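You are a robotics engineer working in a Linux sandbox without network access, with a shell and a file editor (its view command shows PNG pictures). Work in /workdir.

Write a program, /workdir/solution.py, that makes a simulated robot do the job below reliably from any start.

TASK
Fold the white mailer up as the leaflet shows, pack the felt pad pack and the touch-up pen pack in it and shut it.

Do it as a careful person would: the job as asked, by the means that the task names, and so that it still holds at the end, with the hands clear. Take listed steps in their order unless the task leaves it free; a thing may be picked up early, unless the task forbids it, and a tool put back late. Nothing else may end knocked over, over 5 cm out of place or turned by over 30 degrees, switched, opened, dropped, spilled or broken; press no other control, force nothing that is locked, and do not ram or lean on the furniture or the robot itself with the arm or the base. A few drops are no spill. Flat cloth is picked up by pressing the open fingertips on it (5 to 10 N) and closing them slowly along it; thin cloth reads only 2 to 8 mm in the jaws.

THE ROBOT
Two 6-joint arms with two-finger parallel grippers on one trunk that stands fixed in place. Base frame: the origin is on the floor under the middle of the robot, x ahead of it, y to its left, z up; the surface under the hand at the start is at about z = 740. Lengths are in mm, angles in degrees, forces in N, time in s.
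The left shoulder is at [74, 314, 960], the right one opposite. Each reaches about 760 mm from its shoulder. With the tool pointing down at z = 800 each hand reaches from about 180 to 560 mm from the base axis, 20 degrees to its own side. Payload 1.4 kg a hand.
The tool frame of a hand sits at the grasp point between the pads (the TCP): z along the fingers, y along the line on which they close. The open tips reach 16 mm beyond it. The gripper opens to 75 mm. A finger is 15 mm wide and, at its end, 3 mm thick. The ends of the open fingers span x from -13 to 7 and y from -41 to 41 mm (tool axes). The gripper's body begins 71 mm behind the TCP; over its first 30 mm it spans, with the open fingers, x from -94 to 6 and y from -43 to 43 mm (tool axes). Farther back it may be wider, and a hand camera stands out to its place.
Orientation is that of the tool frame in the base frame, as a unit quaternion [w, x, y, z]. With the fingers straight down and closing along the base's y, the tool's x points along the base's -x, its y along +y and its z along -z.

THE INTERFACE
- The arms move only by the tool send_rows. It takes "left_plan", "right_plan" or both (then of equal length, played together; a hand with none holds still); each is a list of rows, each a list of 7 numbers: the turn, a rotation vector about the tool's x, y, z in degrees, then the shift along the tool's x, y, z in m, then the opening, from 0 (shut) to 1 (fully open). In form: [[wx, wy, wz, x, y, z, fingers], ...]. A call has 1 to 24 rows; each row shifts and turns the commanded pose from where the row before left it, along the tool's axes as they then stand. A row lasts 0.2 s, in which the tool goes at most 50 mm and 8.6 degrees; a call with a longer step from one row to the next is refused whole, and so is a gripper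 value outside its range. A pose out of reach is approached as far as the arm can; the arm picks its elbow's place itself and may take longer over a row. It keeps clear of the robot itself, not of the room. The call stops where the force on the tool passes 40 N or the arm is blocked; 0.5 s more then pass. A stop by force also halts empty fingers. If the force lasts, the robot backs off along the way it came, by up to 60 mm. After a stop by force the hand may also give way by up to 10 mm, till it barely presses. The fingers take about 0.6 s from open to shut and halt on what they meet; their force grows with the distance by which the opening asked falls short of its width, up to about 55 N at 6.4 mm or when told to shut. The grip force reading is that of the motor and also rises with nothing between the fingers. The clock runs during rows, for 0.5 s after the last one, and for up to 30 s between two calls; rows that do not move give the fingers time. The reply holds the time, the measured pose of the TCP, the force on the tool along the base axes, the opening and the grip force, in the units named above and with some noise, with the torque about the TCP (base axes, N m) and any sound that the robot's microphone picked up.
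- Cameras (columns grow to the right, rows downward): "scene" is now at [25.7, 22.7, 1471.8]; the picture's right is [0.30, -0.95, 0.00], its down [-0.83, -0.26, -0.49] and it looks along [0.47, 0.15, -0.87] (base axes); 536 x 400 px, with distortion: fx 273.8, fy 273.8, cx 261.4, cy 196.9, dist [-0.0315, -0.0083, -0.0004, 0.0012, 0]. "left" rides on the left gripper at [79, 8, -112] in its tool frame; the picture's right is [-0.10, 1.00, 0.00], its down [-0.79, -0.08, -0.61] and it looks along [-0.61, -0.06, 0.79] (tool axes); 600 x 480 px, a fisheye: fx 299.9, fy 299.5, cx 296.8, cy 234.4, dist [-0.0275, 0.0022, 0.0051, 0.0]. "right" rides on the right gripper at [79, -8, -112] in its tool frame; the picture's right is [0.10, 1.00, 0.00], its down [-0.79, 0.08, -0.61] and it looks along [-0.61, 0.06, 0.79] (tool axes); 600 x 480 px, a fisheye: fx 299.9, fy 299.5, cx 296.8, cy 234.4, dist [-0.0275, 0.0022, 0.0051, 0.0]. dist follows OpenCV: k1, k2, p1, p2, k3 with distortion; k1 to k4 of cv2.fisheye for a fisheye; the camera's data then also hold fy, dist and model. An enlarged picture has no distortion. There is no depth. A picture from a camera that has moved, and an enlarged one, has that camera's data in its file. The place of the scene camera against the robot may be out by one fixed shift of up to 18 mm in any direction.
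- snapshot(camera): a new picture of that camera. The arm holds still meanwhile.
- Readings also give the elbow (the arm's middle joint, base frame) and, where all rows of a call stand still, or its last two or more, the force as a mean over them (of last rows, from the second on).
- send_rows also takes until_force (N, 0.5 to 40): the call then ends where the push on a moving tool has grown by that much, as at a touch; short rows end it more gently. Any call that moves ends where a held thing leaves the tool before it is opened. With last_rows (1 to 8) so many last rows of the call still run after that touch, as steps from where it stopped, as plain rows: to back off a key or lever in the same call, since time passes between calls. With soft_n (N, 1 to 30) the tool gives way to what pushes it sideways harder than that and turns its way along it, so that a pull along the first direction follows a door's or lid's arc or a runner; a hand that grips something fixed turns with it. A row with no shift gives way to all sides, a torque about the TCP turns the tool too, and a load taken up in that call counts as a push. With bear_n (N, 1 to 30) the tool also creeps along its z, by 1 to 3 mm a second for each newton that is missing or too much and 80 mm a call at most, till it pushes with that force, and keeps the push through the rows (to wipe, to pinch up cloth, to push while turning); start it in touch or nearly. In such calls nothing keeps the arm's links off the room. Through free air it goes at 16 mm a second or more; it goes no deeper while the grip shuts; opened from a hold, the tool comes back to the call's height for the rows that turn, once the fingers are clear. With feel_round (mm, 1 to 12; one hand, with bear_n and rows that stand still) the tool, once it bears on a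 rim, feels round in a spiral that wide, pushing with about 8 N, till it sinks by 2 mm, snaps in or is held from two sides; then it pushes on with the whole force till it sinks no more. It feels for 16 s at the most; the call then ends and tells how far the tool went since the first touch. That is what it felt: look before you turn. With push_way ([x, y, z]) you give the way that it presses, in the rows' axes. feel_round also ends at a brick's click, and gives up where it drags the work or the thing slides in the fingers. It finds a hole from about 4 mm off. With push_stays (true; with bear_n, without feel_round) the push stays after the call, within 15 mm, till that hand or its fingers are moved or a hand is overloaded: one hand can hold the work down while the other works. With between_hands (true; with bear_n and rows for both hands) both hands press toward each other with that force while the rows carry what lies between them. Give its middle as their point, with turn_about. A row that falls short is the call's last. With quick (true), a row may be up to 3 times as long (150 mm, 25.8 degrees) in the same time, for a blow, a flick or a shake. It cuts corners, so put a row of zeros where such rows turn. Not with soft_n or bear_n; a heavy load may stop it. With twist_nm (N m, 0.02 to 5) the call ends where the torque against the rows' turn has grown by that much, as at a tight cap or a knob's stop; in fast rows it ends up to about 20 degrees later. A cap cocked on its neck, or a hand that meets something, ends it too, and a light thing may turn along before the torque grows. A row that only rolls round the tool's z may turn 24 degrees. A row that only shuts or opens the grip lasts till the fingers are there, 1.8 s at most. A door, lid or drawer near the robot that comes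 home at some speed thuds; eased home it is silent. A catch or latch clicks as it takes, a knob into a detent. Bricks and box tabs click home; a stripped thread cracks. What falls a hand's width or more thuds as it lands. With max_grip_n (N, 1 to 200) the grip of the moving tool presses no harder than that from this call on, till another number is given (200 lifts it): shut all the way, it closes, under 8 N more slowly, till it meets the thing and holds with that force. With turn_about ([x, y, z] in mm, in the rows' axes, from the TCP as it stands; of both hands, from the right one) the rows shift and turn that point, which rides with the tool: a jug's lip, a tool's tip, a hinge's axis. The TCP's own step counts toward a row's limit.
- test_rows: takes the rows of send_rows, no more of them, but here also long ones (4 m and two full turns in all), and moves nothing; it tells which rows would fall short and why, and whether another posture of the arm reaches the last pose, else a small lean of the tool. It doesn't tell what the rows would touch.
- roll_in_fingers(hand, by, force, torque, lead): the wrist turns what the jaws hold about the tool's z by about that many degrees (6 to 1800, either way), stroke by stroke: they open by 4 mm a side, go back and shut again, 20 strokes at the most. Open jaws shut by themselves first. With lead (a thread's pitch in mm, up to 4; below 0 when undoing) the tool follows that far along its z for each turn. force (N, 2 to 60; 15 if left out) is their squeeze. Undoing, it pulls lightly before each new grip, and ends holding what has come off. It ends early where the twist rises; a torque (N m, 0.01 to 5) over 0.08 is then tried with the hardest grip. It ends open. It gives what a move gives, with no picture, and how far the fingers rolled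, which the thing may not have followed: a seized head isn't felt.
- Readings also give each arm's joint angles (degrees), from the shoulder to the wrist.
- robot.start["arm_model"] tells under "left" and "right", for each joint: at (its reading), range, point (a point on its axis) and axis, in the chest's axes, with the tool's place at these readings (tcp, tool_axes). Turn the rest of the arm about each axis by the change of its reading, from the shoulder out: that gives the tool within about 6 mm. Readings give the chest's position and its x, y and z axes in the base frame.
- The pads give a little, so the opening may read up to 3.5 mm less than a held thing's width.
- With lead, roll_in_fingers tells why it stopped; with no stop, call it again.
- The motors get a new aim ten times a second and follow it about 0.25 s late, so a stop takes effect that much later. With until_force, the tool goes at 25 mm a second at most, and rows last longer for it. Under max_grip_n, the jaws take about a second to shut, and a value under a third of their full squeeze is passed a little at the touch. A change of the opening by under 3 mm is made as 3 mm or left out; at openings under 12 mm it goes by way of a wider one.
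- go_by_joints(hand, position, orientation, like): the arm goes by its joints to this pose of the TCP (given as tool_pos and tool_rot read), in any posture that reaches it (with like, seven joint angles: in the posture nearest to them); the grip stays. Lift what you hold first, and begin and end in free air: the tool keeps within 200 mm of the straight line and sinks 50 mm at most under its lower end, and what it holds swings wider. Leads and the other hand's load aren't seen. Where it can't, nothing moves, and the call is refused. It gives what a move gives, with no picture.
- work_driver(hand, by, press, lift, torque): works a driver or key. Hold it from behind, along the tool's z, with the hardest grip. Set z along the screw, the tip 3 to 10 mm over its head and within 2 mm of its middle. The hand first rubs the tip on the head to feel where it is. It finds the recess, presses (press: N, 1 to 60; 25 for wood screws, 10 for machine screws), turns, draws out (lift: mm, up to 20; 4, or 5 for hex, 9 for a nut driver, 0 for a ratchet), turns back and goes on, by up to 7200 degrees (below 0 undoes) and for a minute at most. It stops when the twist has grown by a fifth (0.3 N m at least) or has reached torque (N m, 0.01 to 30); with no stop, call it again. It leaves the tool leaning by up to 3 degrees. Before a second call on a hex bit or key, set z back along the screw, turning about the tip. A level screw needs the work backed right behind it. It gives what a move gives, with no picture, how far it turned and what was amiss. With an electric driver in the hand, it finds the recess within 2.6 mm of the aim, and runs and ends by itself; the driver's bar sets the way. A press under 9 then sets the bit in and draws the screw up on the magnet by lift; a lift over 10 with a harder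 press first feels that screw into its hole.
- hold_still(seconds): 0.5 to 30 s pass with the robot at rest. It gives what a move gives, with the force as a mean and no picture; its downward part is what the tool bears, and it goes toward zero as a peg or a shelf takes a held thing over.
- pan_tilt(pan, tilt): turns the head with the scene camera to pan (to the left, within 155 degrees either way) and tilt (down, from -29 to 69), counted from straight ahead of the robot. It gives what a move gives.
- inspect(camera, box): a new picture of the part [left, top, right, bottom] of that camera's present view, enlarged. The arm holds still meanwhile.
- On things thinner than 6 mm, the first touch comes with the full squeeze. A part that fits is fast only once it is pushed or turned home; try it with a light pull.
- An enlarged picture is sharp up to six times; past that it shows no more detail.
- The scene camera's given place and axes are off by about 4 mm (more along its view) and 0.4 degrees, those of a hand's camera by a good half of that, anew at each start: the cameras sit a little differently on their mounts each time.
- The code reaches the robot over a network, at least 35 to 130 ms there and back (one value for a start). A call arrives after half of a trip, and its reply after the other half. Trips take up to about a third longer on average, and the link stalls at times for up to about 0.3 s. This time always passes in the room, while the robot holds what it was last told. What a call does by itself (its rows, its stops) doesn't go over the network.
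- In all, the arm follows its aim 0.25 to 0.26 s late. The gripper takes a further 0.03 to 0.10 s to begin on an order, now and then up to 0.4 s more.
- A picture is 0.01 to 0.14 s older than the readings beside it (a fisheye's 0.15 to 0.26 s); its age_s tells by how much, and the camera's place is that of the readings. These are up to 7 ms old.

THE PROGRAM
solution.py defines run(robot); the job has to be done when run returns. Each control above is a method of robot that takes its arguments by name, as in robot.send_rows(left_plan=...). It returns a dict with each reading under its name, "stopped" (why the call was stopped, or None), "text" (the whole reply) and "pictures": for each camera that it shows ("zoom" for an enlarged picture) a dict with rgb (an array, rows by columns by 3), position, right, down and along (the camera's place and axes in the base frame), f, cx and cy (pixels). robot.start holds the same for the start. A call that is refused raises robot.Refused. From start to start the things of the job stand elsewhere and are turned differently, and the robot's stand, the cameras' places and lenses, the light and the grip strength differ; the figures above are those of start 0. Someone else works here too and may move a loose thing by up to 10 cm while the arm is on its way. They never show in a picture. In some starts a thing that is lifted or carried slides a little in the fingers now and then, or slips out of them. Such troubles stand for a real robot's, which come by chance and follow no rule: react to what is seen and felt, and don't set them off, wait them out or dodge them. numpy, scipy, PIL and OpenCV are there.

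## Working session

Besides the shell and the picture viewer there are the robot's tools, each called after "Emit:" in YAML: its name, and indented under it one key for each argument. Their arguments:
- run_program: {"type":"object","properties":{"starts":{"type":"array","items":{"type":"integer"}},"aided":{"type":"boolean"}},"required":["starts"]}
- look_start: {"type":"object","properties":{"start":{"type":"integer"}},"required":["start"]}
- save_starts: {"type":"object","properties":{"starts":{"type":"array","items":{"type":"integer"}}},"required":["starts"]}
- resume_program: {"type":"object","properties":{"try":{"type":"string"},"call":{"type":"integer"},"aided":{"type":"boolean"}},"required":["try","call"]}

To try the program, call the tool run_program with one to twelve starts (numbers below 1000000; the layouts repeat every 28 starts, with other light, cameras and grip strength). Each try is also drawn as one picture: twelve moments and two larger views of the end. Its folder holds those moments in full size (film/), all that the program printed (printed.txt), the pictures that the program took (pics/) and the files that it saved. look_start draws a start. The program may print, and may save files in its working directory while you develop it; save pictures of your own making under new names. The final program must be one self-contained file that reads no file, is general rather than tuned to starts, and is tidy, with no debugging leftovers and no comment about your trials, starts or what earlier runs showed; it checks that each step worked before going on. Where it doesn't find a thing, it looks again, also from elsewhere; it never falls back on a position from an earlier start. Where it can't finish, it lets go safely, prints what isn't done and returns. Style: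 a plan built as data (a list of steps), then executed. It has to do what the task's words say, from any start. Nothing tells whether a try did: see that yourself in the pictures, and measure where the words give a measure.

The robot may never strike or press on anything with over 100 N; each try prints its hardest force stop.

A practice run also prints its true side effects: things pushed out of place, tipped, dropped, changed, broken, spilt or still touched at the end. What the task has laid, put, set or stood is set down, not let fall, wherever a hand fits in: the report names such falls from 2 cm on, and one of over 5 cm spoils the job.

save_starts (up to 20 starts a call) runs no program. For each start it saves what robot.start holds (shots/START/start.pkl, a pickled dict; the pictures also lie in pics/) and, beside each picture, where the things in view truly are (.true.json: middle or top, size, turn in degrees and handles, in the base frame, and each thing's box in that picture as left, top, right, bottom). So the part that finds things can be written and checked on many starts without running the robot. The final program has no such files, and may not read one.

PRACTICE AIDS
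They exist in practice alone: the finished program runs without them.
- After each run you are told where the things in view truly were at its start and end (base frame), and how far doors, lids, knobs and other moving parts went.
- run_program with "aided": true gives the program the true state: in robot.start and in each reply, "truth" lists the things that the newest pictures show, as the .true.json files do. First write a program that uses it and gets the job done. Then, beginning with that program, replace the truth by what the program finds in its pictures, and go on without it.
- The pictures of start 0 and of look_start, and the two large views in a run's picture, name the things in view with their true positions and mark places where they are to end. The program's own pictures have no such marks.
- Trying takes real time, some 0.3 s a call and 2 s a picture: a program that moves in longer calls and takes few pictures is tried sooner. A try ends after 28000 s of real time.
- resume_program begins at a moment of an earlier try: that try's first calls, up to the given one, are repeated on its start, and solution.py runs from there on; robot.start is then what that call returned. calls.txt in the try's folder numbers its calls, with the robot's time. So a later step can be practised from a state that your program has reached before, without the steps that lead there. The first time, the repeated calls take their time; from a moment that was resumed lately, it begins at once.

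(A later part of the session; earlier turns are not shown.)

```bash
cd /workdir; ls; ls dev; wc -l dev/*.py; cat dev/geo.py dev/arm.py
```

```text
__pycache__
dev
old
pics
runs
shots
solution.py
start0
aided.py
arm.py
body.py
dbg.py
dry.py
flat.py
geo.py
hand.pkl
mk.py
mont.py
ops.py
scan.py
see.py
t.py
util.py
   57 dev/aided.py
  192 dev/arm.py
   99 dev/body.py
   42 dev/dbg.py
   55 dev/dry.py
   60 dev/flat.py
  197 dev/geo.py
    8 dev/mk.py
   12 dev/mont.py
  367 dev/ops.py
   44 dev/scan.py
  115 dev/see.py
   10 dev/t.py
   27 dev/util.py
 1285 total
import itertools
import re
import numpy as np
import cv2
from scipy.ndimage import map_coordinates
from scipy.optimize import least_squares
from scipy.spatial.transform import Rotation

HANDS = ('left', 'right')
DOWN = np.diag([-1., 1., -1.])


# ---------------------------------------------------------------- geometry
def rot(axis, deg):
    axis = np.asarray(axis, float)
    return turn(axis / np.linalg.norm(axis) * deg)


def turn(vec):
    """Rotation matrix of a rotation vector in degrees."""
    return cv2.Rodrigues(np.radians(np.asarray(vec, float)))[0]


def turn_of(R):
    return np.degrees(Rotation.from_matrix(R).as_rotvec())


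def pose(p=(0, 0, 0), R=None):
    T = np.eye(4)
    T[:3, 3] = p
    if R is not None:
        T[:3, :3] = R
    return T


def inv(T):
    return pose(-T[:3, :3].T @ T[:3, 3], T[:3, :3].T)


def at(T, P):
    return np.asarray(P, float) @ T[:3, :3].T + T[:3, 3]


def hinge(point, axis, deg):
    R = rot(axis, deg)
    return pose(point - R @ point, R)


def unit(v):
    v = np.asarray(v, float)
    return v / (np.linalg.norm(v, axis=-1, keepdims=True) + 1e-12)


def wrap(deg):
    return (deg + 180) % 360 - 180


def gap(A, B):
    """Shift (mm) and turn (degrees), in base axes, that lead from pose A to pose B."""
    return B[:3, 3] - A[:3, 3], turn_of(B[:3, :3] @ A[:3, :3].T)


def blend(A, B, t):
    d, w = gap(A, B)
    return pose(A[:3, 3] + d * t, turn(w * t) @ A[:3, :3])


def nudge(T, v):
    """Pose T shifted by v[:3] and turned about its own origin by v[3:], in base axes."""
    return pose(T[:3, 3] + v[:3], turn(v[3:]) @ T[:3, :3])


def tool(azimuth, dip, roll=0):
    """Fingers pointing along an azimuth, dipped below level; at roll 0 the camera is underneath."""
    return rot([0, 0, 1], azimuth) @ rot([0, 1, 0], dip - 90) @ DOWN @ rot([0, 0, 1], roll)


# ---------------------------------------------------------------- the mailer
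# Its frame lies in the middle of the floor panel: x toward the lid, y to the left, z up.
CARD = 3.0


def mailer_panels():
    """name: (parent, point on the crease, crease axis, outline of the flat panel)"""
    def both(half):
        return half + [(x, -y) for x, y in half[::-1]]
    ear = [(54.5, 89.5), (54.5, 133), (58, 136.6), (91.5, 136.6), (106, 111.5), (107.2, 89.5)]
    wing = [(112, 81), (113.3, 90), (116.5, 98), (122.8, 107), (135, 118), (153.5, 130.3), (184.5, 130.3),
            (202, 81)]
    inner = [(48.7, 158), (46, 212.9), (9.5, 212.9), (8, 215.7)]
    panels = {
        'floor': (None, (0, 0), (0, 1), both([(-51.5, 93), (51.5, 93)])),
        'front': ('floor', (-51.5, 0), (0, 1), both([(-98.4, 0), (-99.9, 5.5), (-103.9, 9.5), (-109.4, 11),
                                                     (-109.4, 90.1), (-51.5, 90.1)])[:-1]),
        'back': ('floor', (51.5, 0), (0, -1), both([(51.5, 90.1), (109.5, 90.1)])),
        'lid': ('back', (109.5, 0), (0, -1), both([(109.5, 82.4), (208.4, 82.4)])),
        'tuck': ('lid', (208.4, 0), (0, -1), both([(208.4, 77.1), (238, 77.1), (246, 75.5), (253.5, 71),
                                                   (258.2, 63.5), (259.8, 55)])),
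    }
    for side, s in (('left ', 1), ('right ', -1)):
        for name, parent, y, outline in (
                ('front ear', 'front', 89.5, [(-x, y) for x, y in ear]),
                ('back ear', 'back', 89.5, ear),
                ('wing', 'lid', 81, wing),
                ('outer', 'floor', 93, [(-53, 93), (-53, 151), (53, 151), (53, 93)]),
                ('top', side + 'outer', 151, [(-49, 151), (-48.7, 158), (48.7, 158), (49, 151)]),
                ('inner', side + 'top', 158, inner + [(-x, y) for x, y in inner[::-1]])):
            panels[side + name] = (parent, (0, s * y), (s, 0), [(u, s * v) for u, v in outline])
    out = {}
    for name, (parent, point, axis, outline) in panels.items():
        outline = np.array(outline, float)
        if cv2.contourArea(outline.astype('f4'), True) < 0:
            outline = outline[::-1]
        out[name] = (parent, np.array([*point, 0.]), np.array([*axis, 0.]), outline)
    return out


PANELS = mailer_panels()
CREASES = [name for name in PANELS if name != 'floor']


def panel_poses(T, folds):
    """Pose of each panel's flat coordinates, for the floor's pose T and the folds in degrees."""
    poses = {'floor': T}
    for name in CREASES:
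        parent, point, axis, _ = PANELS[name]
        poses[name] = poses[parent] @ hinge(point, axis, folds.get(name, 0))
    return poses


def edge_samples(step=4.0):
    """Points along the cut edges: (panel, place in the flat blank, outward normal)."""
    samples = []
    loops = [(name, p[3]) for name, p in PANELS.items()]
    loops += [('floor', np.array([(-10.8, y - 2.2), (-10.8, y + 2.2), (10.8, y + 2.2), (10.8, y - 2.2)]))
              for y in (-86.2, 86.2)]
    for k, (name, loop) in enumerate(loops):
        for a, b in zip(loop, np.roll(loop, -1, 0)):
            length = np.linalg.norm(b - a)
            if length < 4:
                continue
            normal = np.array([b[1] - a[1], a[0] - b[0]]) / length
            n = max(1, round(length / step))
            for t in (np.arange(n) + .5) / n:
                p = a + (b - a) * t
                joined = k < len(PANELS) and any(
                    cv2.pointPolygonTest(other[3].astype('f4'), tuple(p + normal * .7), False) >= 0
                    for other in PANELS.values())
                if not joined:
                    samples.append((list(PANELS).index(name), (*p, 0), (*normal, 0)))
    return [np.array(column) for column in zip(*samples)]


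EDGE_PANEL, EDGE_POINT, EDGE_NORMAL = edge_samples()


# ---------------------------------------------------------------- cameras
def camera_pose(pic):
    return pose(pic['position'], Rotation.from_matrix(np.c_[pic['right'], pic['down'], pic['along']]).as_matrix())


def project(pic, C, P):
    """Pixels of base points P in a picture whose camera stands at pose C."""
    x, y, z = np.moveaxis(at(inv(C), P), -1, 0)
    if pic.get('model') == 'fisheye':
        r = np.hypot(x, y) + 1e-9
        t = np.arctan2(r, z)
        k = pic['dist']
        g = t * (1 + k[0] * t ** 2 + k[1] * t ** 4 + k[2] * t ** 6 + k[3] * t ** 8) / r
        x, y = x * g, y * g
    else:
        z = np.maximum(z, 1)
        x, y = x / z, y / z
        if 'dist' in pic:
            k1, k2, p1, p2, k3 = pic['dist']
            r2 = np.minimum(x * x + y * y, 2.5)
            g = 1 + k1 * r2 + k2 * r2 ** 2 + k3 * r2 ** 3
            x, y = x * g + 2 * p1 * x * y + p2 * (r2 + 2 * x * x), y * g + p1 * (r2 + 2 * y * y) + 2 * p2 * x * y
    return np.stack([x * pic['f'] + pic['cx'], y * pic.get('fy', pic['f']) + pic['cy']], -1)


def rays(pic, C, uv):
    """Unit directions, in base axes, of the pixels uv."""
    uv = np.asarray(uv, float).reshape(-1, 1, 2)
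    K = np.array([[pic['f'], 0, pic['cx']], [0, pic.get('fy', pic['f']), pic['cy']], [0, 0, 1]])
    undo = cv2.fisheye.undistortPoints if pic.get('model') == 'fisheye' else cv2.undistortPoints
    xy = undo(uv, K, np.array(pic.get('dist', [0.] * 5), float))[:, 0]
    return unit(np.c_[xy, np.ones(len(xy))]) @ C[:3, :3].T


def on_level(pic, C, uv, z):
    d = rays(pic, C, uv)
    return C[:3, 3] + d * ((z - C[2, 3]) / d[:, 2:])


def sample(image, uv):
    return map_coordinates(image, [uv[..., 1], uv[..., 0]], order=1, mode='nearest')


# ---------------------------------------------------------------- the arms
JOINTS = [0, 1, 3, 4, 5, 6]
TIP = 16.0
OPENING = 75.0


class Trouble(Exception):
    """A step did not work."""


class Arm:
    """One arm: its joints, what was last commanded, and how its true pose differs from its readings."""
    # Joint offsets, sag per N m, and the shift of the arm's foot: expected values and spreads.
    USUAL = np.array([0, 0, 0, 0, 0, 0, .08, .5, 1, 0, 0, 0])
    SPREAD = np.array([1.5, 2.5, 3, 4, 3, 3, .1, .3, .7, 9, 9, 7])
    STIFFNESS = np.array([4, 6, 3.7, .3, .28, .15])  # N m per degree

    def __init__(self, name, start):
        model = start['arm_model'][name]
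        self.name, self.side = name, 1 if name == 'left' else -1
        self.chest = pose(start['chest position'])
        self.zero, self.range, self.points, self.axes = (
            np.array(model[key], float)[JOINTS] for key in ('at', 'range', 'point', 'axis'))
        self.axes = unit(self.axes)
        self.home = pose(model['tcp'], Rotation.from_matrix(np.array(model['tool_axes']).T).as_matrix())
        self.errors = self.USUAL.copy()
        self.sightings = []
        self.read(start)
        self.local_q, self.local = self.q, np.zeros(6)
        self.mount = inv(self.reading) @ camera_pose(start['pictures'][name])
        self.grip = self.width
        self.let_be()

    def let_be(self):
        self.command, self.command_q, self.goal_q, self.push = self.reading, self.q, self.q, np.zeros(3)

    def read(self, reply):
        w, *xyz = reply[self.name + '_tool_rot']
        self.reading = pose(reply[self.name + '_tool_pos'], Rotation.from_quat([*xyz, w]).as_matrix())
        self.q = np.array(reply[self.name + '_joint angles'], float)[JOINTS]
        self.width = reply[self.name + '_gripper_width']
        self.force = np.array(reply[self.name + '_force'])

    def chain(self, q):
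        """Tool pose, and each joint's axis and point, at the joint angles q."""
        T, axes, points = self.chest, [], []
        for angle, point, axis in zip(q - self.zero, self.points, self.axes):
            axes.append(T[:3, :3] @ axis)
            points.append(at(T, point))
            T = T @ hinge(point, axis, angle)
        return T @ self.home, np.array(axes), np.array(points)

    def true_chain(self, q, errors=None):
        near = np.exp(-np.sum(((q - self.local_q) / [25, 25, 40, 40, 40, 70]) ** 2)) if errors is None else 0
        errors = self.errors if errors is None else errors
        T, axes, points = self.chain(q)
        centres = np.r_[(points[1:4] + points[2:5]) / 2, points[5:], [at(T, [-44, 0, -85])]]
        weights = np.array([11.8, 8.8, 4.4, 3.9, 6.9])
        q = q + errors[:6]
        for j in (1, 2, 3):
            lever = weights[j - 1:] @ (centres[j - 1:] - points[j]) / 1000
            q[j] += errors[5 + j] * (lever[0] * axes[j, 1] - lever[1] * axes[j, 0])
        T, axes, points = self.chain(q)
        return nudge(pose(errors[9:]) @ T, self.local * near), axes, points + errors[9:]

    def truly(self, q, reading, errors=None):
        return self.true_chain(q, errors)[0] @ inv(self.chain(q)[0]) @ reading

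    @property
    def now(self):
        return self.truly(self.q, self.reading)

    @property
    def goal(self):
        return self.true_chain(self.goal_q)[0]

    def give(self, q, push):
        """How far the soft joints must be commanded beyond q for the fingertips to exert this force."""
        T, axes, points = self.chain(q)
        return np.cross(axes, at(T, [0, 0, TIP]) - points) @ push / 1000 / self.STIFFNESS

    def solve(self, T, q, chain=None):
        """Joint readings near q that put the tool truly at T, and how far (mm) they miss it."""
        q = q.copy()
        for _ in range(25):
            here, axes, points = (chain or self.true_chain)(q)
            d, w = gap(here, T)
            miss = np.r_[d, w * 2]
            if np.linalg.norm(miss) < .03:
                break
            J = np.r_[np.radians(np.cross(axes, here[:3, 3] - points)).T, axes.T * 2]
            step = np.linalg.solve(J.T @ J + .02 * np.eye(6), J.T @ miss)
            q = np.clip(q + step * min(1, 20 / np.abs(step).max()), self.range[:, 0] + 1, self.range[:, 1] - 1)
        return q, np.linalg.norm(miss)

    def learn(self, camera, weight=1.0):
        """Take in where the hand's camera truly stood at the present readings."""
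        self.sightings.append((self.q, self.reading, camera @ inv(self.mount), weight))

        def misfit(x):
            rows = [(x - self.USUAL) / self.SPREAD]
            for q, reading, seen, w in self.sightings:
                d, t = gap(self.truly(q, reading, x), seen)
                rows.append(np.r_[d / .9, t / .3] * w)
            return np.concatenate(rows)
        self.errors = least_squares(misfit, self.errors, x_scale=self.SPREAD, loss='soft_l1', f_scale=2,
                                    max_nfev=6).x
        self.local_q = self.q
        self.local = .8 * np.concatenate(gap(self.truly(self.q, self.reading, self.errors), self.sightings[-1][2]))


class Rig:
    """Both arms, moved along waypoints given as true poses."""

    def __init__(self, robot):
        self.robot = robot
        self.arms = {name: Arm(name, robot.start) for name in HANDS}
        self.left, self.right = self.arms['left'], self.arms['right']
        self.reply, self.heard = robot.start, set()

    def call(self, control, **arguments):
        self.reply = getattr(self.robot, control)(**arguments)
        self.heard.update(re.findall(r'\w+', self.reply.get('heard', '')))
        if 'left_tool_pos' in self.reply:
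            for arm in self.arms.values():
                arm.read(self.reply)
        return self.reply

    def note(self, *_):
        pass

    def move(self, paths, speed=20.0, spin=6.0, rest=0, **options):
        """paths: for each moving arm a list of waypoints. A waypoint is a pose, an opening in mm, a force in N
        (as a list) that the fingertips are to exert, a tuple of these, or None."""
        track = {arm: [(arm.goal, arm.grip, arm.push)] for arm in paths}
        for k in range(max(map(len, paths.values()))):
            ends, n = {}, 1
            for arm, path in paths.items():
                T, grip, push = before = track[arm][-1]
                item = path[k] if k < len(path) else None
                for part in item if isinstance(item, tuple) else (item,):
                    if isinstance(part, np.ndarray):
                        T = part
                    elif isinstance(part, list):
                        push = np.array(part, float)
                    elif isinstance(part, (int, float)):
                        grip = part
                ends[arm] = T, grip, push
                d, w = gap(before[0], T)
                n = max(n, np.linalg.norm(d) / speed, np.linalg.norm(w) / spin, abs(grip - before[1]) / 25,
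                        np.linalg.norm(push - before[2]) / 5)
            n = int(np.ceil(n - 1e-3))
            self.note(paths, k, n)
            for arm in paths:
                (A, a, f), (B, b, g) = track[arm][-1], ends[arm]
                track[arm] += [(blend(A, B, t), a + (b - a) * t, f + (g - f) * t) for t in np.arange(1, n + 1) / n]
        plans = {}
        for arm, steps in track.items():
            q, plans[arm] = arm.goal_q, []
            for T, grip, push in steps[1:] + steps[-1:] * rest:
                q, miss = arm.solve(T, q)
                if miss > 4:
                    raise Trouble(f'the {arm.name} arm does not reach {T[:3, 3].round()} (joints {q.round()})')
                plans[arm].append((q, grip, push))
        return self.play(plans, **options)

    def play(self, plans, carrying=False, **options):
        """Send lists of (joint readings, opening, force), one row each. Tells why it stopped, if it did."""
        while any(plans.values()):
            rows = {}
            for arm, plan in plans.items():
                rows[arm.name + '_plan'] = []
                for arm.goal_q, arm.grip, arm.push in plan[:24]:
                    arm.command_q = arm.goal_q + arm.give(arm.goal_q, arm.push)
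                    T = arm.chain(arm.command_q)[0]
                    d, w = gap(arm.command, T)
                    T = blend(arm.command, T, 1 / max(1, np.linalg.norm(d) / 49, np.linalg.norm(w) / 8.5))
                    step, arm.command = inv(arm.command) @ T, T
                    row = [*turn_of(step[:3, :3]), *step[:3, 3] / 1000, np.clip(arm.grip / OPENING, 0, 1)]
                    rows[arm.name + '_plan'].append([float(v) for v in row])
            reply, done = self.call('send_rows', **rows, **options), 24
            stopped = reply['stopped'] or next((reply[key] for key in reply if 'out of reach' in key), None)
            if stopped:
                for arm in plans:
                    arm.let_be()
                if carrying or 'left the tool' not in stopped:
                    return stopped
                done = min(int(re.search(r'row (\d+)', stopped).group(1)), min(map(len, plans.values())) - 1)
            plans = {arm: plan[done:] for arm, plan in plans.items()}
        return None
```

```bash
cd /workdir; cat dev/ops.py
```

```text
# ---------------------------------------------------------------- the work
X, Y, Z = np.eye(3)
MIRROR = np.diag([1., -1, 1, 1])
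END = (0, 0, TIP)


def swung(panel, deg, point):
    """Where a point of the flat blank gets to when this panel's crease is folded."""
    return at(hinge(*PANELS[panel][1:3], deg), point)


def along(t, keys, *values):
    return [np.interp(t, keys, v) for v in values]


class Job:
    """Poses and forces are written for the left hand, in the mailer's frame; the right hand mirrors them."""

    def __init__(self, robot):
        self.rig = Rig(robot)
        self.left, self.right = self.rig.left, self.rig.right
        self.box, self.folds = None, dict.fromkeys(CREASES, 0.)

    def other(self, arm):
        return self.left if arm is self.right else self.right

    def way(self, arm, point, R, spot=END, push=(0, 0, 0), grip=None, **expect):
        """The waypoint at which this spot of the hand lies at this point."""
        M = MIRROR if arm.side < 0 else np.eye(4)
        T = self.box @ M @ pose(point - R @ spot, R) @ M
        return T, grip, list((self.box @ M)[:3, :3] @ push), {k.replace('_', ' ').replace('my', arm.name): v for k, v in expect.items()}

    def go(self, arm, *waypoints, **options):
        stopped = self.rig.move({arm: list(waypoints)}, **options)
        if stopped:
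            raise Trouble(stopped)

    def sweep(self, arm, way, start, end, force, most, stride=18):
        """Push a panel round its crease, never far ahead of it, and the harder the more the fingertip lags."""
        angles = np.arange(start - 10, end + 20, 2.)
        tips = np.array([at(way(a)[0], END) for a in angles])
        reached, tired = start, 0
        while reached < end - 3 and tired < 3:
            aim = min(reached + stride, end + 4)
            self.go(arm, (way(aim)[0], way(aim - 10, force=force)[2], way(aim)[3]), speed=7, rest=1)
            before, reached = reached, angles[np.linalg.norm(tips - at(arm.now, END), axis=1).argmin()]
            tired += force >= most and reached < before + 4
            force = np.clip(force + np.clip(.13 * (aim - reached), -1, 2), 1, most)
        return reached

    def press(self, arm, x, y, R, force, z=0.):
        """Hold the card down with the shut fingers."""
        spot = lowest(R, 0)
        self.go(arm, self.way(arm, [x, y, z + 35], R, spot, grip=0))
        self.go(arm, self.way(arm, [x, y, z + 1.5], R, spot), self.way(arm, [x, y, z + 1.5], R, spot, (0, 0, -force)), speed=8, rest=1)

    def unpress(self, arm, by=(0, 0, 40)):
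        self.go(arm, [0, 0, 0], pose(self.box[:3, :3] @ (np.array(by) * [1, arm.side, 1])) @ arm.goal, speed=12)

    def rise(self, arm, height=90):
        self.unpress(arm, (0, 0, max(0., height - at(inv(self.box) @ arm.goal, END)[2])))

    def stand_by(self, arm, **options):
        self.go(arm, self.way(arm, [-60, 230, 130], tool(-60, 55)), **{'speed': 35, 'spin': 8, **options})

    def crack_back(self, L):
        R = self.other(L)
        lean = rot(Y, -4) @ tool(-90, 62)
        spot = lowest(lean, OPENING)
        self.go(L, self.way(L, [-120, 45, 70], lean, spot, grip=OPENING), self.way(L, [-119, 45, 9], lean, spot), rest=2)
        self.sight(L)
        self.press(R, 95, -10, tool(-88, 46), 24)
        self.go(L, self.way(L, [-113, 45, -1.4], lean, spot), [0, 0, -7], speed=4, rest=1)
        self.go(L, self.way(L, [-109, 45, -1.4], lean, spot, (12, 0, -7)), speed=1, rest=1)

        def edge(a, radius, force, lean=lean, **expect):
            tilt = hinge(np.array([51.5, 0, 0]), Y, a)
            return self.way(L, at(tilt, [51.5 - radius, 45, -1.4]), lean, lowest(lean, OPENING), tilt[:3, :3] @ [force, 0, min(1, a / 10)],
                            tilt=expect.get('tilt', a))
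        self.go(L, *[edge(a, 160.5, 8.5) for a in (0, 2, 5, 10, 16, 22, 27)], speed=7)
        self.log('V')
        self.go(L, *[edge(a, 160.5, 6) for a in (20, 12)], edge(9, 172, 0, tilt=5), speed=7)
        self.log('off')

        def ramp(a, radius, opening=56, **expect):
            lean = rot(Y, -30) @ tool(-90, 62)
            return self.way(L, at(hinge(np.array([51.5, 0, 0]), Y, a), [51.5 - radius, 55, -1.5]), lean, (6, -opening / 2, TIP), grip=opening, **expect)
        self.go(L, ramp(7, 176), ramp(2, 170), ramp(2.2, 154, tilt=6), speed=6)
        self.log('in')
        self.go(L, *[ramp(a, *along(a, [5, 30, 58], [151, 148, 139], [56, 44, 16]), tilt=a + (60 - a) / 10) for a in (*range(5, 54, 8), 58)], speed=8, rest=2)
        self.log('V', True)

    def pinch_way(self, arm, a, tilt=0., push=(0, 0, 0), **expect):
        """The front wall in the jaws, at a degrees to the table, with the floor tilted about the back crease."""
        crease = at(hinge(np.array([51.5, 0, 0]), Y, tilt), [-51.5, 55, 0])
        return self.way(arm, crease + rot(Y, a) @ [-36, 0, 0], rot(Y, a - 90) @ tool(-90, 62), (6, 0, TIP), push, 0, tilt=tilt, front=a - tilt, **expect)

    def front_way(self, arm, a, r=46, force=0., lean=None, opening=40, **expect):
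        lean = np.interp(a, [60, 105], [25, 5]) if lean is None else lean
        return self.way(arm, swung('front', a, [-51.5 - r, 55, -1.5]), rot(Y, -lean) @ tool(-90, 62),
                        (6, -opening / 2, TIP), rot(Y, a) @ [0, 0, force], opening, **expect)

    def fold_front(self, L):
        R = self.other(L)
        self.go(L, self.pinch_way(L, 59, 59), speed=4, rest=4)
        self.log('pinch')
        self.unpress(R, (0, 20, 30))
        self.go(R, self.way(R, [70, 110, 110], tool(-85, 48)))
        self.go(L, *[self.pinch_way(L, 60, tilt, (0, 0, -2), back=25) for tilt in range(50, -1, -10)], speed=9, rest=1)
        self.log('down', True)
        self.go(L, *[self.pinch_way(L, a, 0, (0, 0, -3)) for a in (70, 80, 90, 100, 106)], speed=6, rest=1)
        self.log('up')
        self.look()
        self.press(R, 22, 52, tool(-88, 46), 24)
        self.go(L, self.front_way(L, 104, 40, 2, lean=-10, opening=20), self.front_way(L, 106, 46, 3), speed=5)
        self.log('open')
        self.go(L, *[self.front_way(L, a, force=3.5, front=a) for a in range(112, 137, 8)], speed=5, rest=2)
        self.log('front')
        self.go(L, self.front_way(L, 144, force=5), self.front_way(L, 152, force=7), speed=5, rest=3)
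        self.log('front', True)
        self.rig.call('hold_still', seconds=30)
        self.log('front')
        self.go(L, *[self.front_way(L, a, front=max(a, 85)) for a in range(140, 59, -10)], self.front_way(L, 60, 85), speed=8)
        self.look()

    def back_way(self, a, y, force=0., r=122, **expect):
        az, dip, below = along(a, [10, 90, 165], [-65, -84, -75], [24, 24, 35], [9 + (122 - y) * .8, 8, 8])
        return self.way(self.left, swung('back', a, [51.5 + r, y, -below]), tool(az, dip, -90), END, rot(Y, -a) @ [0, 0, force], 0, **expect)

    def fold_back(self):
        L, R = self.left, self.right
        self.go(R, self.way(R, [-80, 100, 95], tool(-80, 50)), self.way(R, [-5, 70, 80], tool(-82, 48), grip=0))
        self.press(R, -5, 48, tool(-82, 48), 18)
        self.unpress(L, (0, 20, 60))
        low = tool(-65, 26, -90)
        self.go(L, self.way(L, [40, 170, 110], tool(-75, 45, -30)), self.way(L, [130, 170, 70], low, grip=0), self.way(L, [160, 150, 14], low), self.way(L, [168, 98, 12], low))
        self.log('under')
        self.go(L, *[self.back_way(a, 98, force=1, back=a) for a in range(25, 86, 10)], speed=12, rest=1)
        self.log('back', True)
        self.go(L, *[self.back_way(a, 98, back=max(a, 38)) for a in range(70, 29, -10)], self.back_way(30, 68), speed=14)
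        self.unpress(R, (0, 0, 25))
        self.press(R, -5, 142, tool(-80, 38, -55), 22)
        self.log('again')
        self.go(L, *[self.back_way(a, 68, force=1, back=min(a, 151)) for a in range(40, 91, 10)], speed=12)
        self.log('back', True)
        self.go(L, *[self.back_way(a, 68, 1.5, np.interp(a, [100, 140], [122, 48]), back=min(a, 151)) for a in (*range(100, 151, 10), 158)], speed=10, rest=2)
        self.log('back', True)
        self.go(L, self.back_way(158, 68, 6, 48), rest=2)
        self.log('back')
        self.rig.call('hold_still', seconds=30)
        self.log('back')
        self.go(L, *[self.back_way(a, 68, 0, np.interp(a, [100, 140], [100, 55]), back=max(a, 82)) for a in range(140, 69, -10)], self.back_way(64, 170, r=100), speed=12, rest=2)
        self.look()

    def ear_way(self, arm, end, a, r=37., z=16., force=0., **expect):
        """end: -1 for the front ear, 1 for the back ear"""
        point = np.array([end * 51.5, 89.5, z]) + rot(Z, end * a) @ [end * 7, r, 0]
        R = tool(np.interp(a, [0, 160], [-66, -70]), 35, 36) if end > 0 else tool(np.interp(a, [0, 160], [-65, -95]), 48)
        ear = {'my_back_ear' if end > 0 else 'my_front_ear': expect.pop('ear', max(a, 0))}
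        return self.way(arm, point, R, END, rot(Z, end * a) @ [-end * force, 0, 0], 0, **ear, **expect)

    def fold_ears(self, arm):
        holder = self.other(arm)
        self.unpress(arm)
        self.press(holder, -10, 140, tool(-68, 50), 14)
        for end in (1, -1):
            self.go(arm, self.way(arm, [end * 85, 185, 75], tool(-75, 45, 20), grip=0), self.ear_way(arm, end, -35, 70, ear=-12), self.ear_way(arm, end, -35, ear=-12))
            self.go(arm, *[self.ear_way(arm, end, a, force=1.5, ear=max(a - 12, 0)) for a in range(-20, 181, 20)], speed=8, rest=3)
            self.log('ear', True)
            self.go(arm, *[self.ear_way(arm, end, a, ear=max(a - 12, 85)) for a in range(160, 59, -20)], self.ear_way(arm, end, 60, 70, 60, ear=85), speed=10, rest=1)
            self.log('off')
        self.look()

    def square_walls(self):
        L = self.left

        def front(a, z=44, **expect):
            return self.way(L, swung('front', a, [-51.5 - z, 60, -4.5]), rot(Y, -25) @ tool(-90, 62), (6, 0, TIP), grip=0, **expect)
        self.go(L, self.way(L, [-85, 110, 85], rot(Y, -25) @ tool(-90, 62)), front(62))
        self.go(L, front(80), front(97, front=92), speed=5, rest=2)
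        self.log('front')
        self.go(L, front(80, front=86), front(66), speed=4, rest=1)
        self.log('off')
        self.go(L, self.way(L, [-60, 160, 100], tool(-80, 50)), self.way(L, [40, 175, 110], tool(-80, 35, -60)), self.back_way(64, 175, r=100), self.back_way(64, 68, r=100))
        self.go(L, self.back_way(80, 68, r=100), self.back_way(100, 68, r=100, back=92, lid=8), speed=7, rest=2)
        self.log('back')
        self.go(L, self.back_way(80, 68, r=100, back=86, lid=0), self.back_way(66, 68, r=100), speed=6)
        self.go(L, self.back_way(64, 175, r=100))
        self.look()

    def flap_way(self, arm, y, z, lean, opening=0, finger=0, force=(0, 0), x=-8, **expect):
        """finger: 1 for the outer fingertip, -1 for the inner one, 0 for the middle between them"""
        return self.way(arm, [x, y, z], rot(X, -lean) @ tool(0, 64), (6, finger * opening / 2, TIP), (0, *force), opening, **expect)

    def lift_flap(self, arm):
        holder = self.other(arm)
        self.rise(holder)
        self.rise(arm)
        self.go(arm, self.flap_way(arm, 200, 120, 20), self.flap_way(arm, 228, 50, 4, OPENING, 1, x=-25))
        self.go(holder, self.way(holder, [-15, 50, 100], tool(-66, 54)))
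        self.press(holder, -5, 18, tool(-62, 53), 24)

        def edge(y, z, force=(0, 0), **expect):
            return self.flap_way(arm, y, z, 4, OPENING, 1, force, -25, **expect)
        self.go(arm, edge(222, 10), rest=1)
        self.go(arm, edge(218, -1.4), edge(218, -1.4, (0, -3)), speed=4, rest=1)
        self.go(arm, edge(213, -1.4, (-7, -3)), speed=2, rest=2)
        self.log('touch')

        def raised(a, share=1.):
            point, force = rot(X, a) @ [0, 61, -1.4], rot(X, .8 * a) @ [0, -share * np.interp(a, [0, 20, 45], [7, 6, 4]), 0]
            return edge(152 + point[1], point[2], force[1:], my_top=a)
        self.go(arm, *[raised(a) for a in (3, 8, 14, 20, 28, 36, 44)], speed=5, rest=1)
        self.log('lift')
        self.go(arm, *[raised(a) for a in (52, 60, 68)], speed=5, rest=1)
        self.log('lift')
        self.go(arm, raised(58, .5), raised(48, 0), edge(225, 50, my_top=20), speed=6, rest=1)
        self.look()

    def roll_flap(self, arm):
        def peg(a, r, lean, force=0., **expect):
            _, y, z = swung('left outer', a, [0, 93 + r, 0])
            return self.flap_way(arm, y, z, lean, force=(rot(X, a) @ [0, 0, force])[1:], **expect)
        self.go(arm, self.flap_way(arm, 245, 45, 30), self.flap_way(arm, 228, 9, 58), self.flap_way(arm, 180, 7, 58, my_top=45), speed=12)
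        self.log('under')
        self.go(arm, *[peg(a, 80, np.interp(a, [10, 100], [58, 45]), 1.5, my_outer=a - 8) for a in range(15, 96, 10)], speed=8, rest=1)
        self.log('up', True)
        self.go(arm, self.flap_way(arm, 72, 78, 28, force=(-2, -1), my_outer=90, my_top=50), self.flap_way(arm, 72, 78, 26, 46, -1, (-2, -1)), speed=5, rest=1)
        self.log('open')
        self.go(arm, self.flap_way(arm, 60, 70, 20, 52, -1, (-1.5, -2), my_top=75), self.flap_way(arm, 53, 59, 14, 52, -1, (0, -3), my_top=90), speed=5, rest=1)
        self.log('over', True)
        self.go(arm, self.flap_way(arm, 53, 46, 10, 48, -1, (0, -3), my_inner=22), self.flap_way(arm, 58, 32, 6, 39, -1, (0, -2), my_inner=45),
                self.flap_way(arm, 68, 22, 3, 27, -1, (0, -1), my_inner=65), speed=4, rest=1)
        self.log('down', True)
        self.go(arm, self.flap_way(arm, 86, 22, 0, 0, my_inner=90), rest=2, max_grip_n=25)
        self.log('pinch')
        self.go(arm, self.flap_way(arm, 89, 24, 0, 0, force=(0, 5)), rest=4)
        self.log('pull')
        self.rig.heard.clear()
        for force in (16, 24, 30):
            self.go(arm, self.flap_way(arm, 88, 22, 0, 0, force=(0, -force)), rest=3)
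            self.log('push')
            if 'click' in self.rig.heard:
                break
        self.go(arm, [0, 0, 0])
        self.go(arm, self.flap_way(arm, 89, 20, 0, 30), self.flap_way(arm, 89, 85, 0, 30), speed=10, rest=1)
        self.look()

    def frame(self, panel, **folds):
        return panel_poses(np.eye(4), {**self.folds, **{k.replace('_', ' '): v for k, v in folds.items()}})[panel]

    def hold_wall(self, arm):
        def wall(y, z, opening, force=0.):
            return self.way(arm, [-51.5, y, z], tool(-90, 46), (6, 0, TIP), (0, 0, -force), opening)
        self.rise(arm)
        self.go(arm, wall(90, 95, 24), wall(55, 36, 24), speed=14)
        self.go(arm, wall(55, 36, 0), wall(55, 36, 0, 5), rest=3, max_grip_n=30)
        self.log('hold')

    def hold_lid(self, arm):
        def lid(y, u, opening, force=0., az=-90, dip=26):
            F = self.frame('lid')
            return self.way(arm, at(F, [109.5 + u, y, 0]), F[:3, :3] @ rot(Y, 90) @ tool(az, dip), (6, 0, TIP), (0, 0, -force), opening)
        self.rise(arm)
        self.go(arm, self.way(arm, [-10, 175, 125], tool(-80, 38)), lid(150, 56, 50, az=-83, dip=32), lid(110, 40, 50, az=-86, dip=29), lid(64, 22, 44), speed=16)
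        self.go(arm, lid(64, 22, 0), lid(64, 22, 0, 4), rest=3, max_grip_n=45)
        self.log('hold')

    def let_go(self, arm, back=70, opening=24.):
        self.go(arm, [0, 0, 0], opening, speed=14)
        T = arm.goal @ pose([0, 0, -back])
        self.go(arm, nudge(T, [0, 0, 0, 0, 0, -6 * arm.side * -1]) if back > 80 else T, speed=14)

    def fold_tuck(self, arm):
        self.rise(arm)
        self.go(arm, self.way(arm, [-20, 170, 150], tool(-80, 45)))
        self.hold_lid(self.other(arm))

        def tuck(a, s=None, force=0., y=15, tuck=None):
            s = s or np.interp(a, [90, 150], [45, 39])
            F = self.frame('tuck', tuck=a)
            R = tool(*along(a, [-20, 40, 90, 160], [-78, -80, -80, -68], [34, 38, 48, 50]))
            return self.way(arm, at(F, [208.4 + s, y, -6]), R, END, F[:3, 2] * force, 0, tuck=max(a - 6, 0) if tuck is None else tuck)
        self.go(arm, self.way(arm, [20, 150, 195], tool(-76, 34), grip=0), tuck(-26, y=95), tuck(-26))
        self.go(arm, tuck(-8, force=1), speed=7)
        self.sweep(arm, tuck, -8, 165, 4, 10)
        self.log('tuck', True)
        self.go(arm, *[tuck(a, tuck=max(a - 6, 80)) for a in range(140, 59, -20)], tuck(50, 60, tuck=80), speed=10)
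        self.look()
        if self.folds['tuck'] < 68:
            raise Trouble('tuck')

    def fold_wing(self, arm):
        def wing(a, d=36, force=0., wing=None):
            F = self.frame('left wing', left_wing=a)
            R = tool(*along(a, [0, 170], [-76, -45], [28, 24], [0, 40]))
            return self.way(arm, at(F, [109.5 + 40, 81 + d, -7]), R, END, F[:3, 2] * force, 0, my_wing=max(a - 8, 0) if wing is None else wing)
        self.go(arm, self.way(arm, [15, 175, 145], tool(-76, 38), grip=0))
        for dwell in (5, 20, 30):
            start = self.folds[arm.name + ' wing'] - 22
            self.go(arm, wing(start, 75), wing(start))
            self.sweep(arm, wing, start, 178, 2, 7, 26)
            self.rig.call('hold_still', seconds=dwell)
            self.log('wing')
            self.go(arm, *[wing(a, force=1, wing=a - 8) for a in range(160, 99, -20)], wing(80, wing=90), speed=6)
            self.log('back')
            self.go(arm, wing(60, wing=90), wing(60, 80, wing=90), speed=8)
            self.look()
            if self.folds[arm.name + ' wing'] > 83:
                break

    def change_hold(self):
        self.let_go(self.left, 85, 44.)
        self.hold_wall(self.right)

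    def shut_lid(self, arm):
        def wedge(lid, a, s, gap=0., force=3., lift=0., **expect):
            """The front fingertip on the tuck, s from its crease, and the rear one on the lid."""
            front, F = at(self.frame('tuck', lid=lid, tuck=a), [208.4 + s, 30, -1.5]), self.frame('lid', lid=lid)
            opening = (at(inv(F), front)[2] + 1.5) / -F[0, 2] + gap
            R = tool(-90, np.interp(a, [60, 100], [48, 58]))
            return self.way(arm, front + [0, 0, lift], R, (6, -opening / 2, TIP), (0, 0, -force), opening, **{'lid': lid, 'tuck': a, **expect})
        rest = self.folds['tuck']
        if rest < 68 or min(self.folds['left wing'], self.folds['right wing']) < 80:
            raise Trouble('not folded')
        self.go(arm, self.way(arm, [-10, 140, 175], tool(-80, 42)), self.way(arm, [25, 110, 190], tool(-90, 42), grip=52), wedge(0, rest, 40, 12, 0, 12), rest=1)
        self.go(arm, wedge(2, 92, 40, 12, 1.5), wedge(4, 104, 38, 8, 2), wedge(6, 112, 34, 5, 2), speed=5, rest=1)
        self.log('wedge')
        self.let_go(self.other(arm))
        force = np.array([-1., 0, -4])
        for lid in (16, 26, 36, 45, 53, 60, 66, 71):
            T = wedge(lid, 112, np.interp(lid, [16, 71], [32, 15]), np.interp(lid, [16, 71], [4, 1]))
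            self.go(arm, (T[0], T[1], list(self.box[:3, :3] @ force), T[3]), speed=6, rest=1)
            lag = self.box[:3, :3].T @ (at(arm.goal, END) - at(arm.now, END))
            self.log(f'lid {lid} f={force} lag={lag}', lid == 71)
            force = np.clip(force + lag * [.15, 0, .3], [-4, 0, -11], [4, 0, -4])

        def top(lid, force=0., u=62):
            return self.way(arm, at(self.frame('lid', lid=lid), [109.5 + u, 30, -1.5]), tool(-90, 60), (6, 32, TIP), (0, 0, -force), 64, lid=lid, tuck=200 - lid * 1.22)
        self.go(arm, top(72, 3, 58), speed=4, rest=2)
        self.log('open')
        self.go(arm, top(82, 3), top(90, 4), speed=4, rest=2)
        self.log('down', True)
        for force in (10, 18, 26):
            self.go(arm, top(90, force), rest=3)
            self.log('press')
        self.go(arm, top(90, 1), rest=2)
        self.log('ease')
        self.go(arm, top(80, 0), rest=2, speed=4)
        self.log('ease')
        self.unpress(arm)
        self.rise(self.other(arm), 120)
        self.look()


def lowest(R, opening):
    """The corner of the fingertips that is lowest in this orientation."""
    corners = np.array([[x, y, TIP] for x in (-6, 6) for y in (-opening / 2, opening / 2)])
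    height = corners @ R[2]
    return corners[height < height.min() + .01].mean(0)


PLAN = [('crack_back', 'right'), ('fold_front', 'right'), ('fold_back',), ('fold_ears', 'right'), ('fold_ears', 'left'),
        ('square_walls',), ('lift_flap', 'left'), ('roll_flap', 'left'), ('lift_flap', 'right'), ('roll_flap', 'right'),
        ('fold_tuck', 'right'), ('fold_wing', 'right'), ('change_hold',), ('fold_wing', 'left'), ('shut_lid', 'left')]
```

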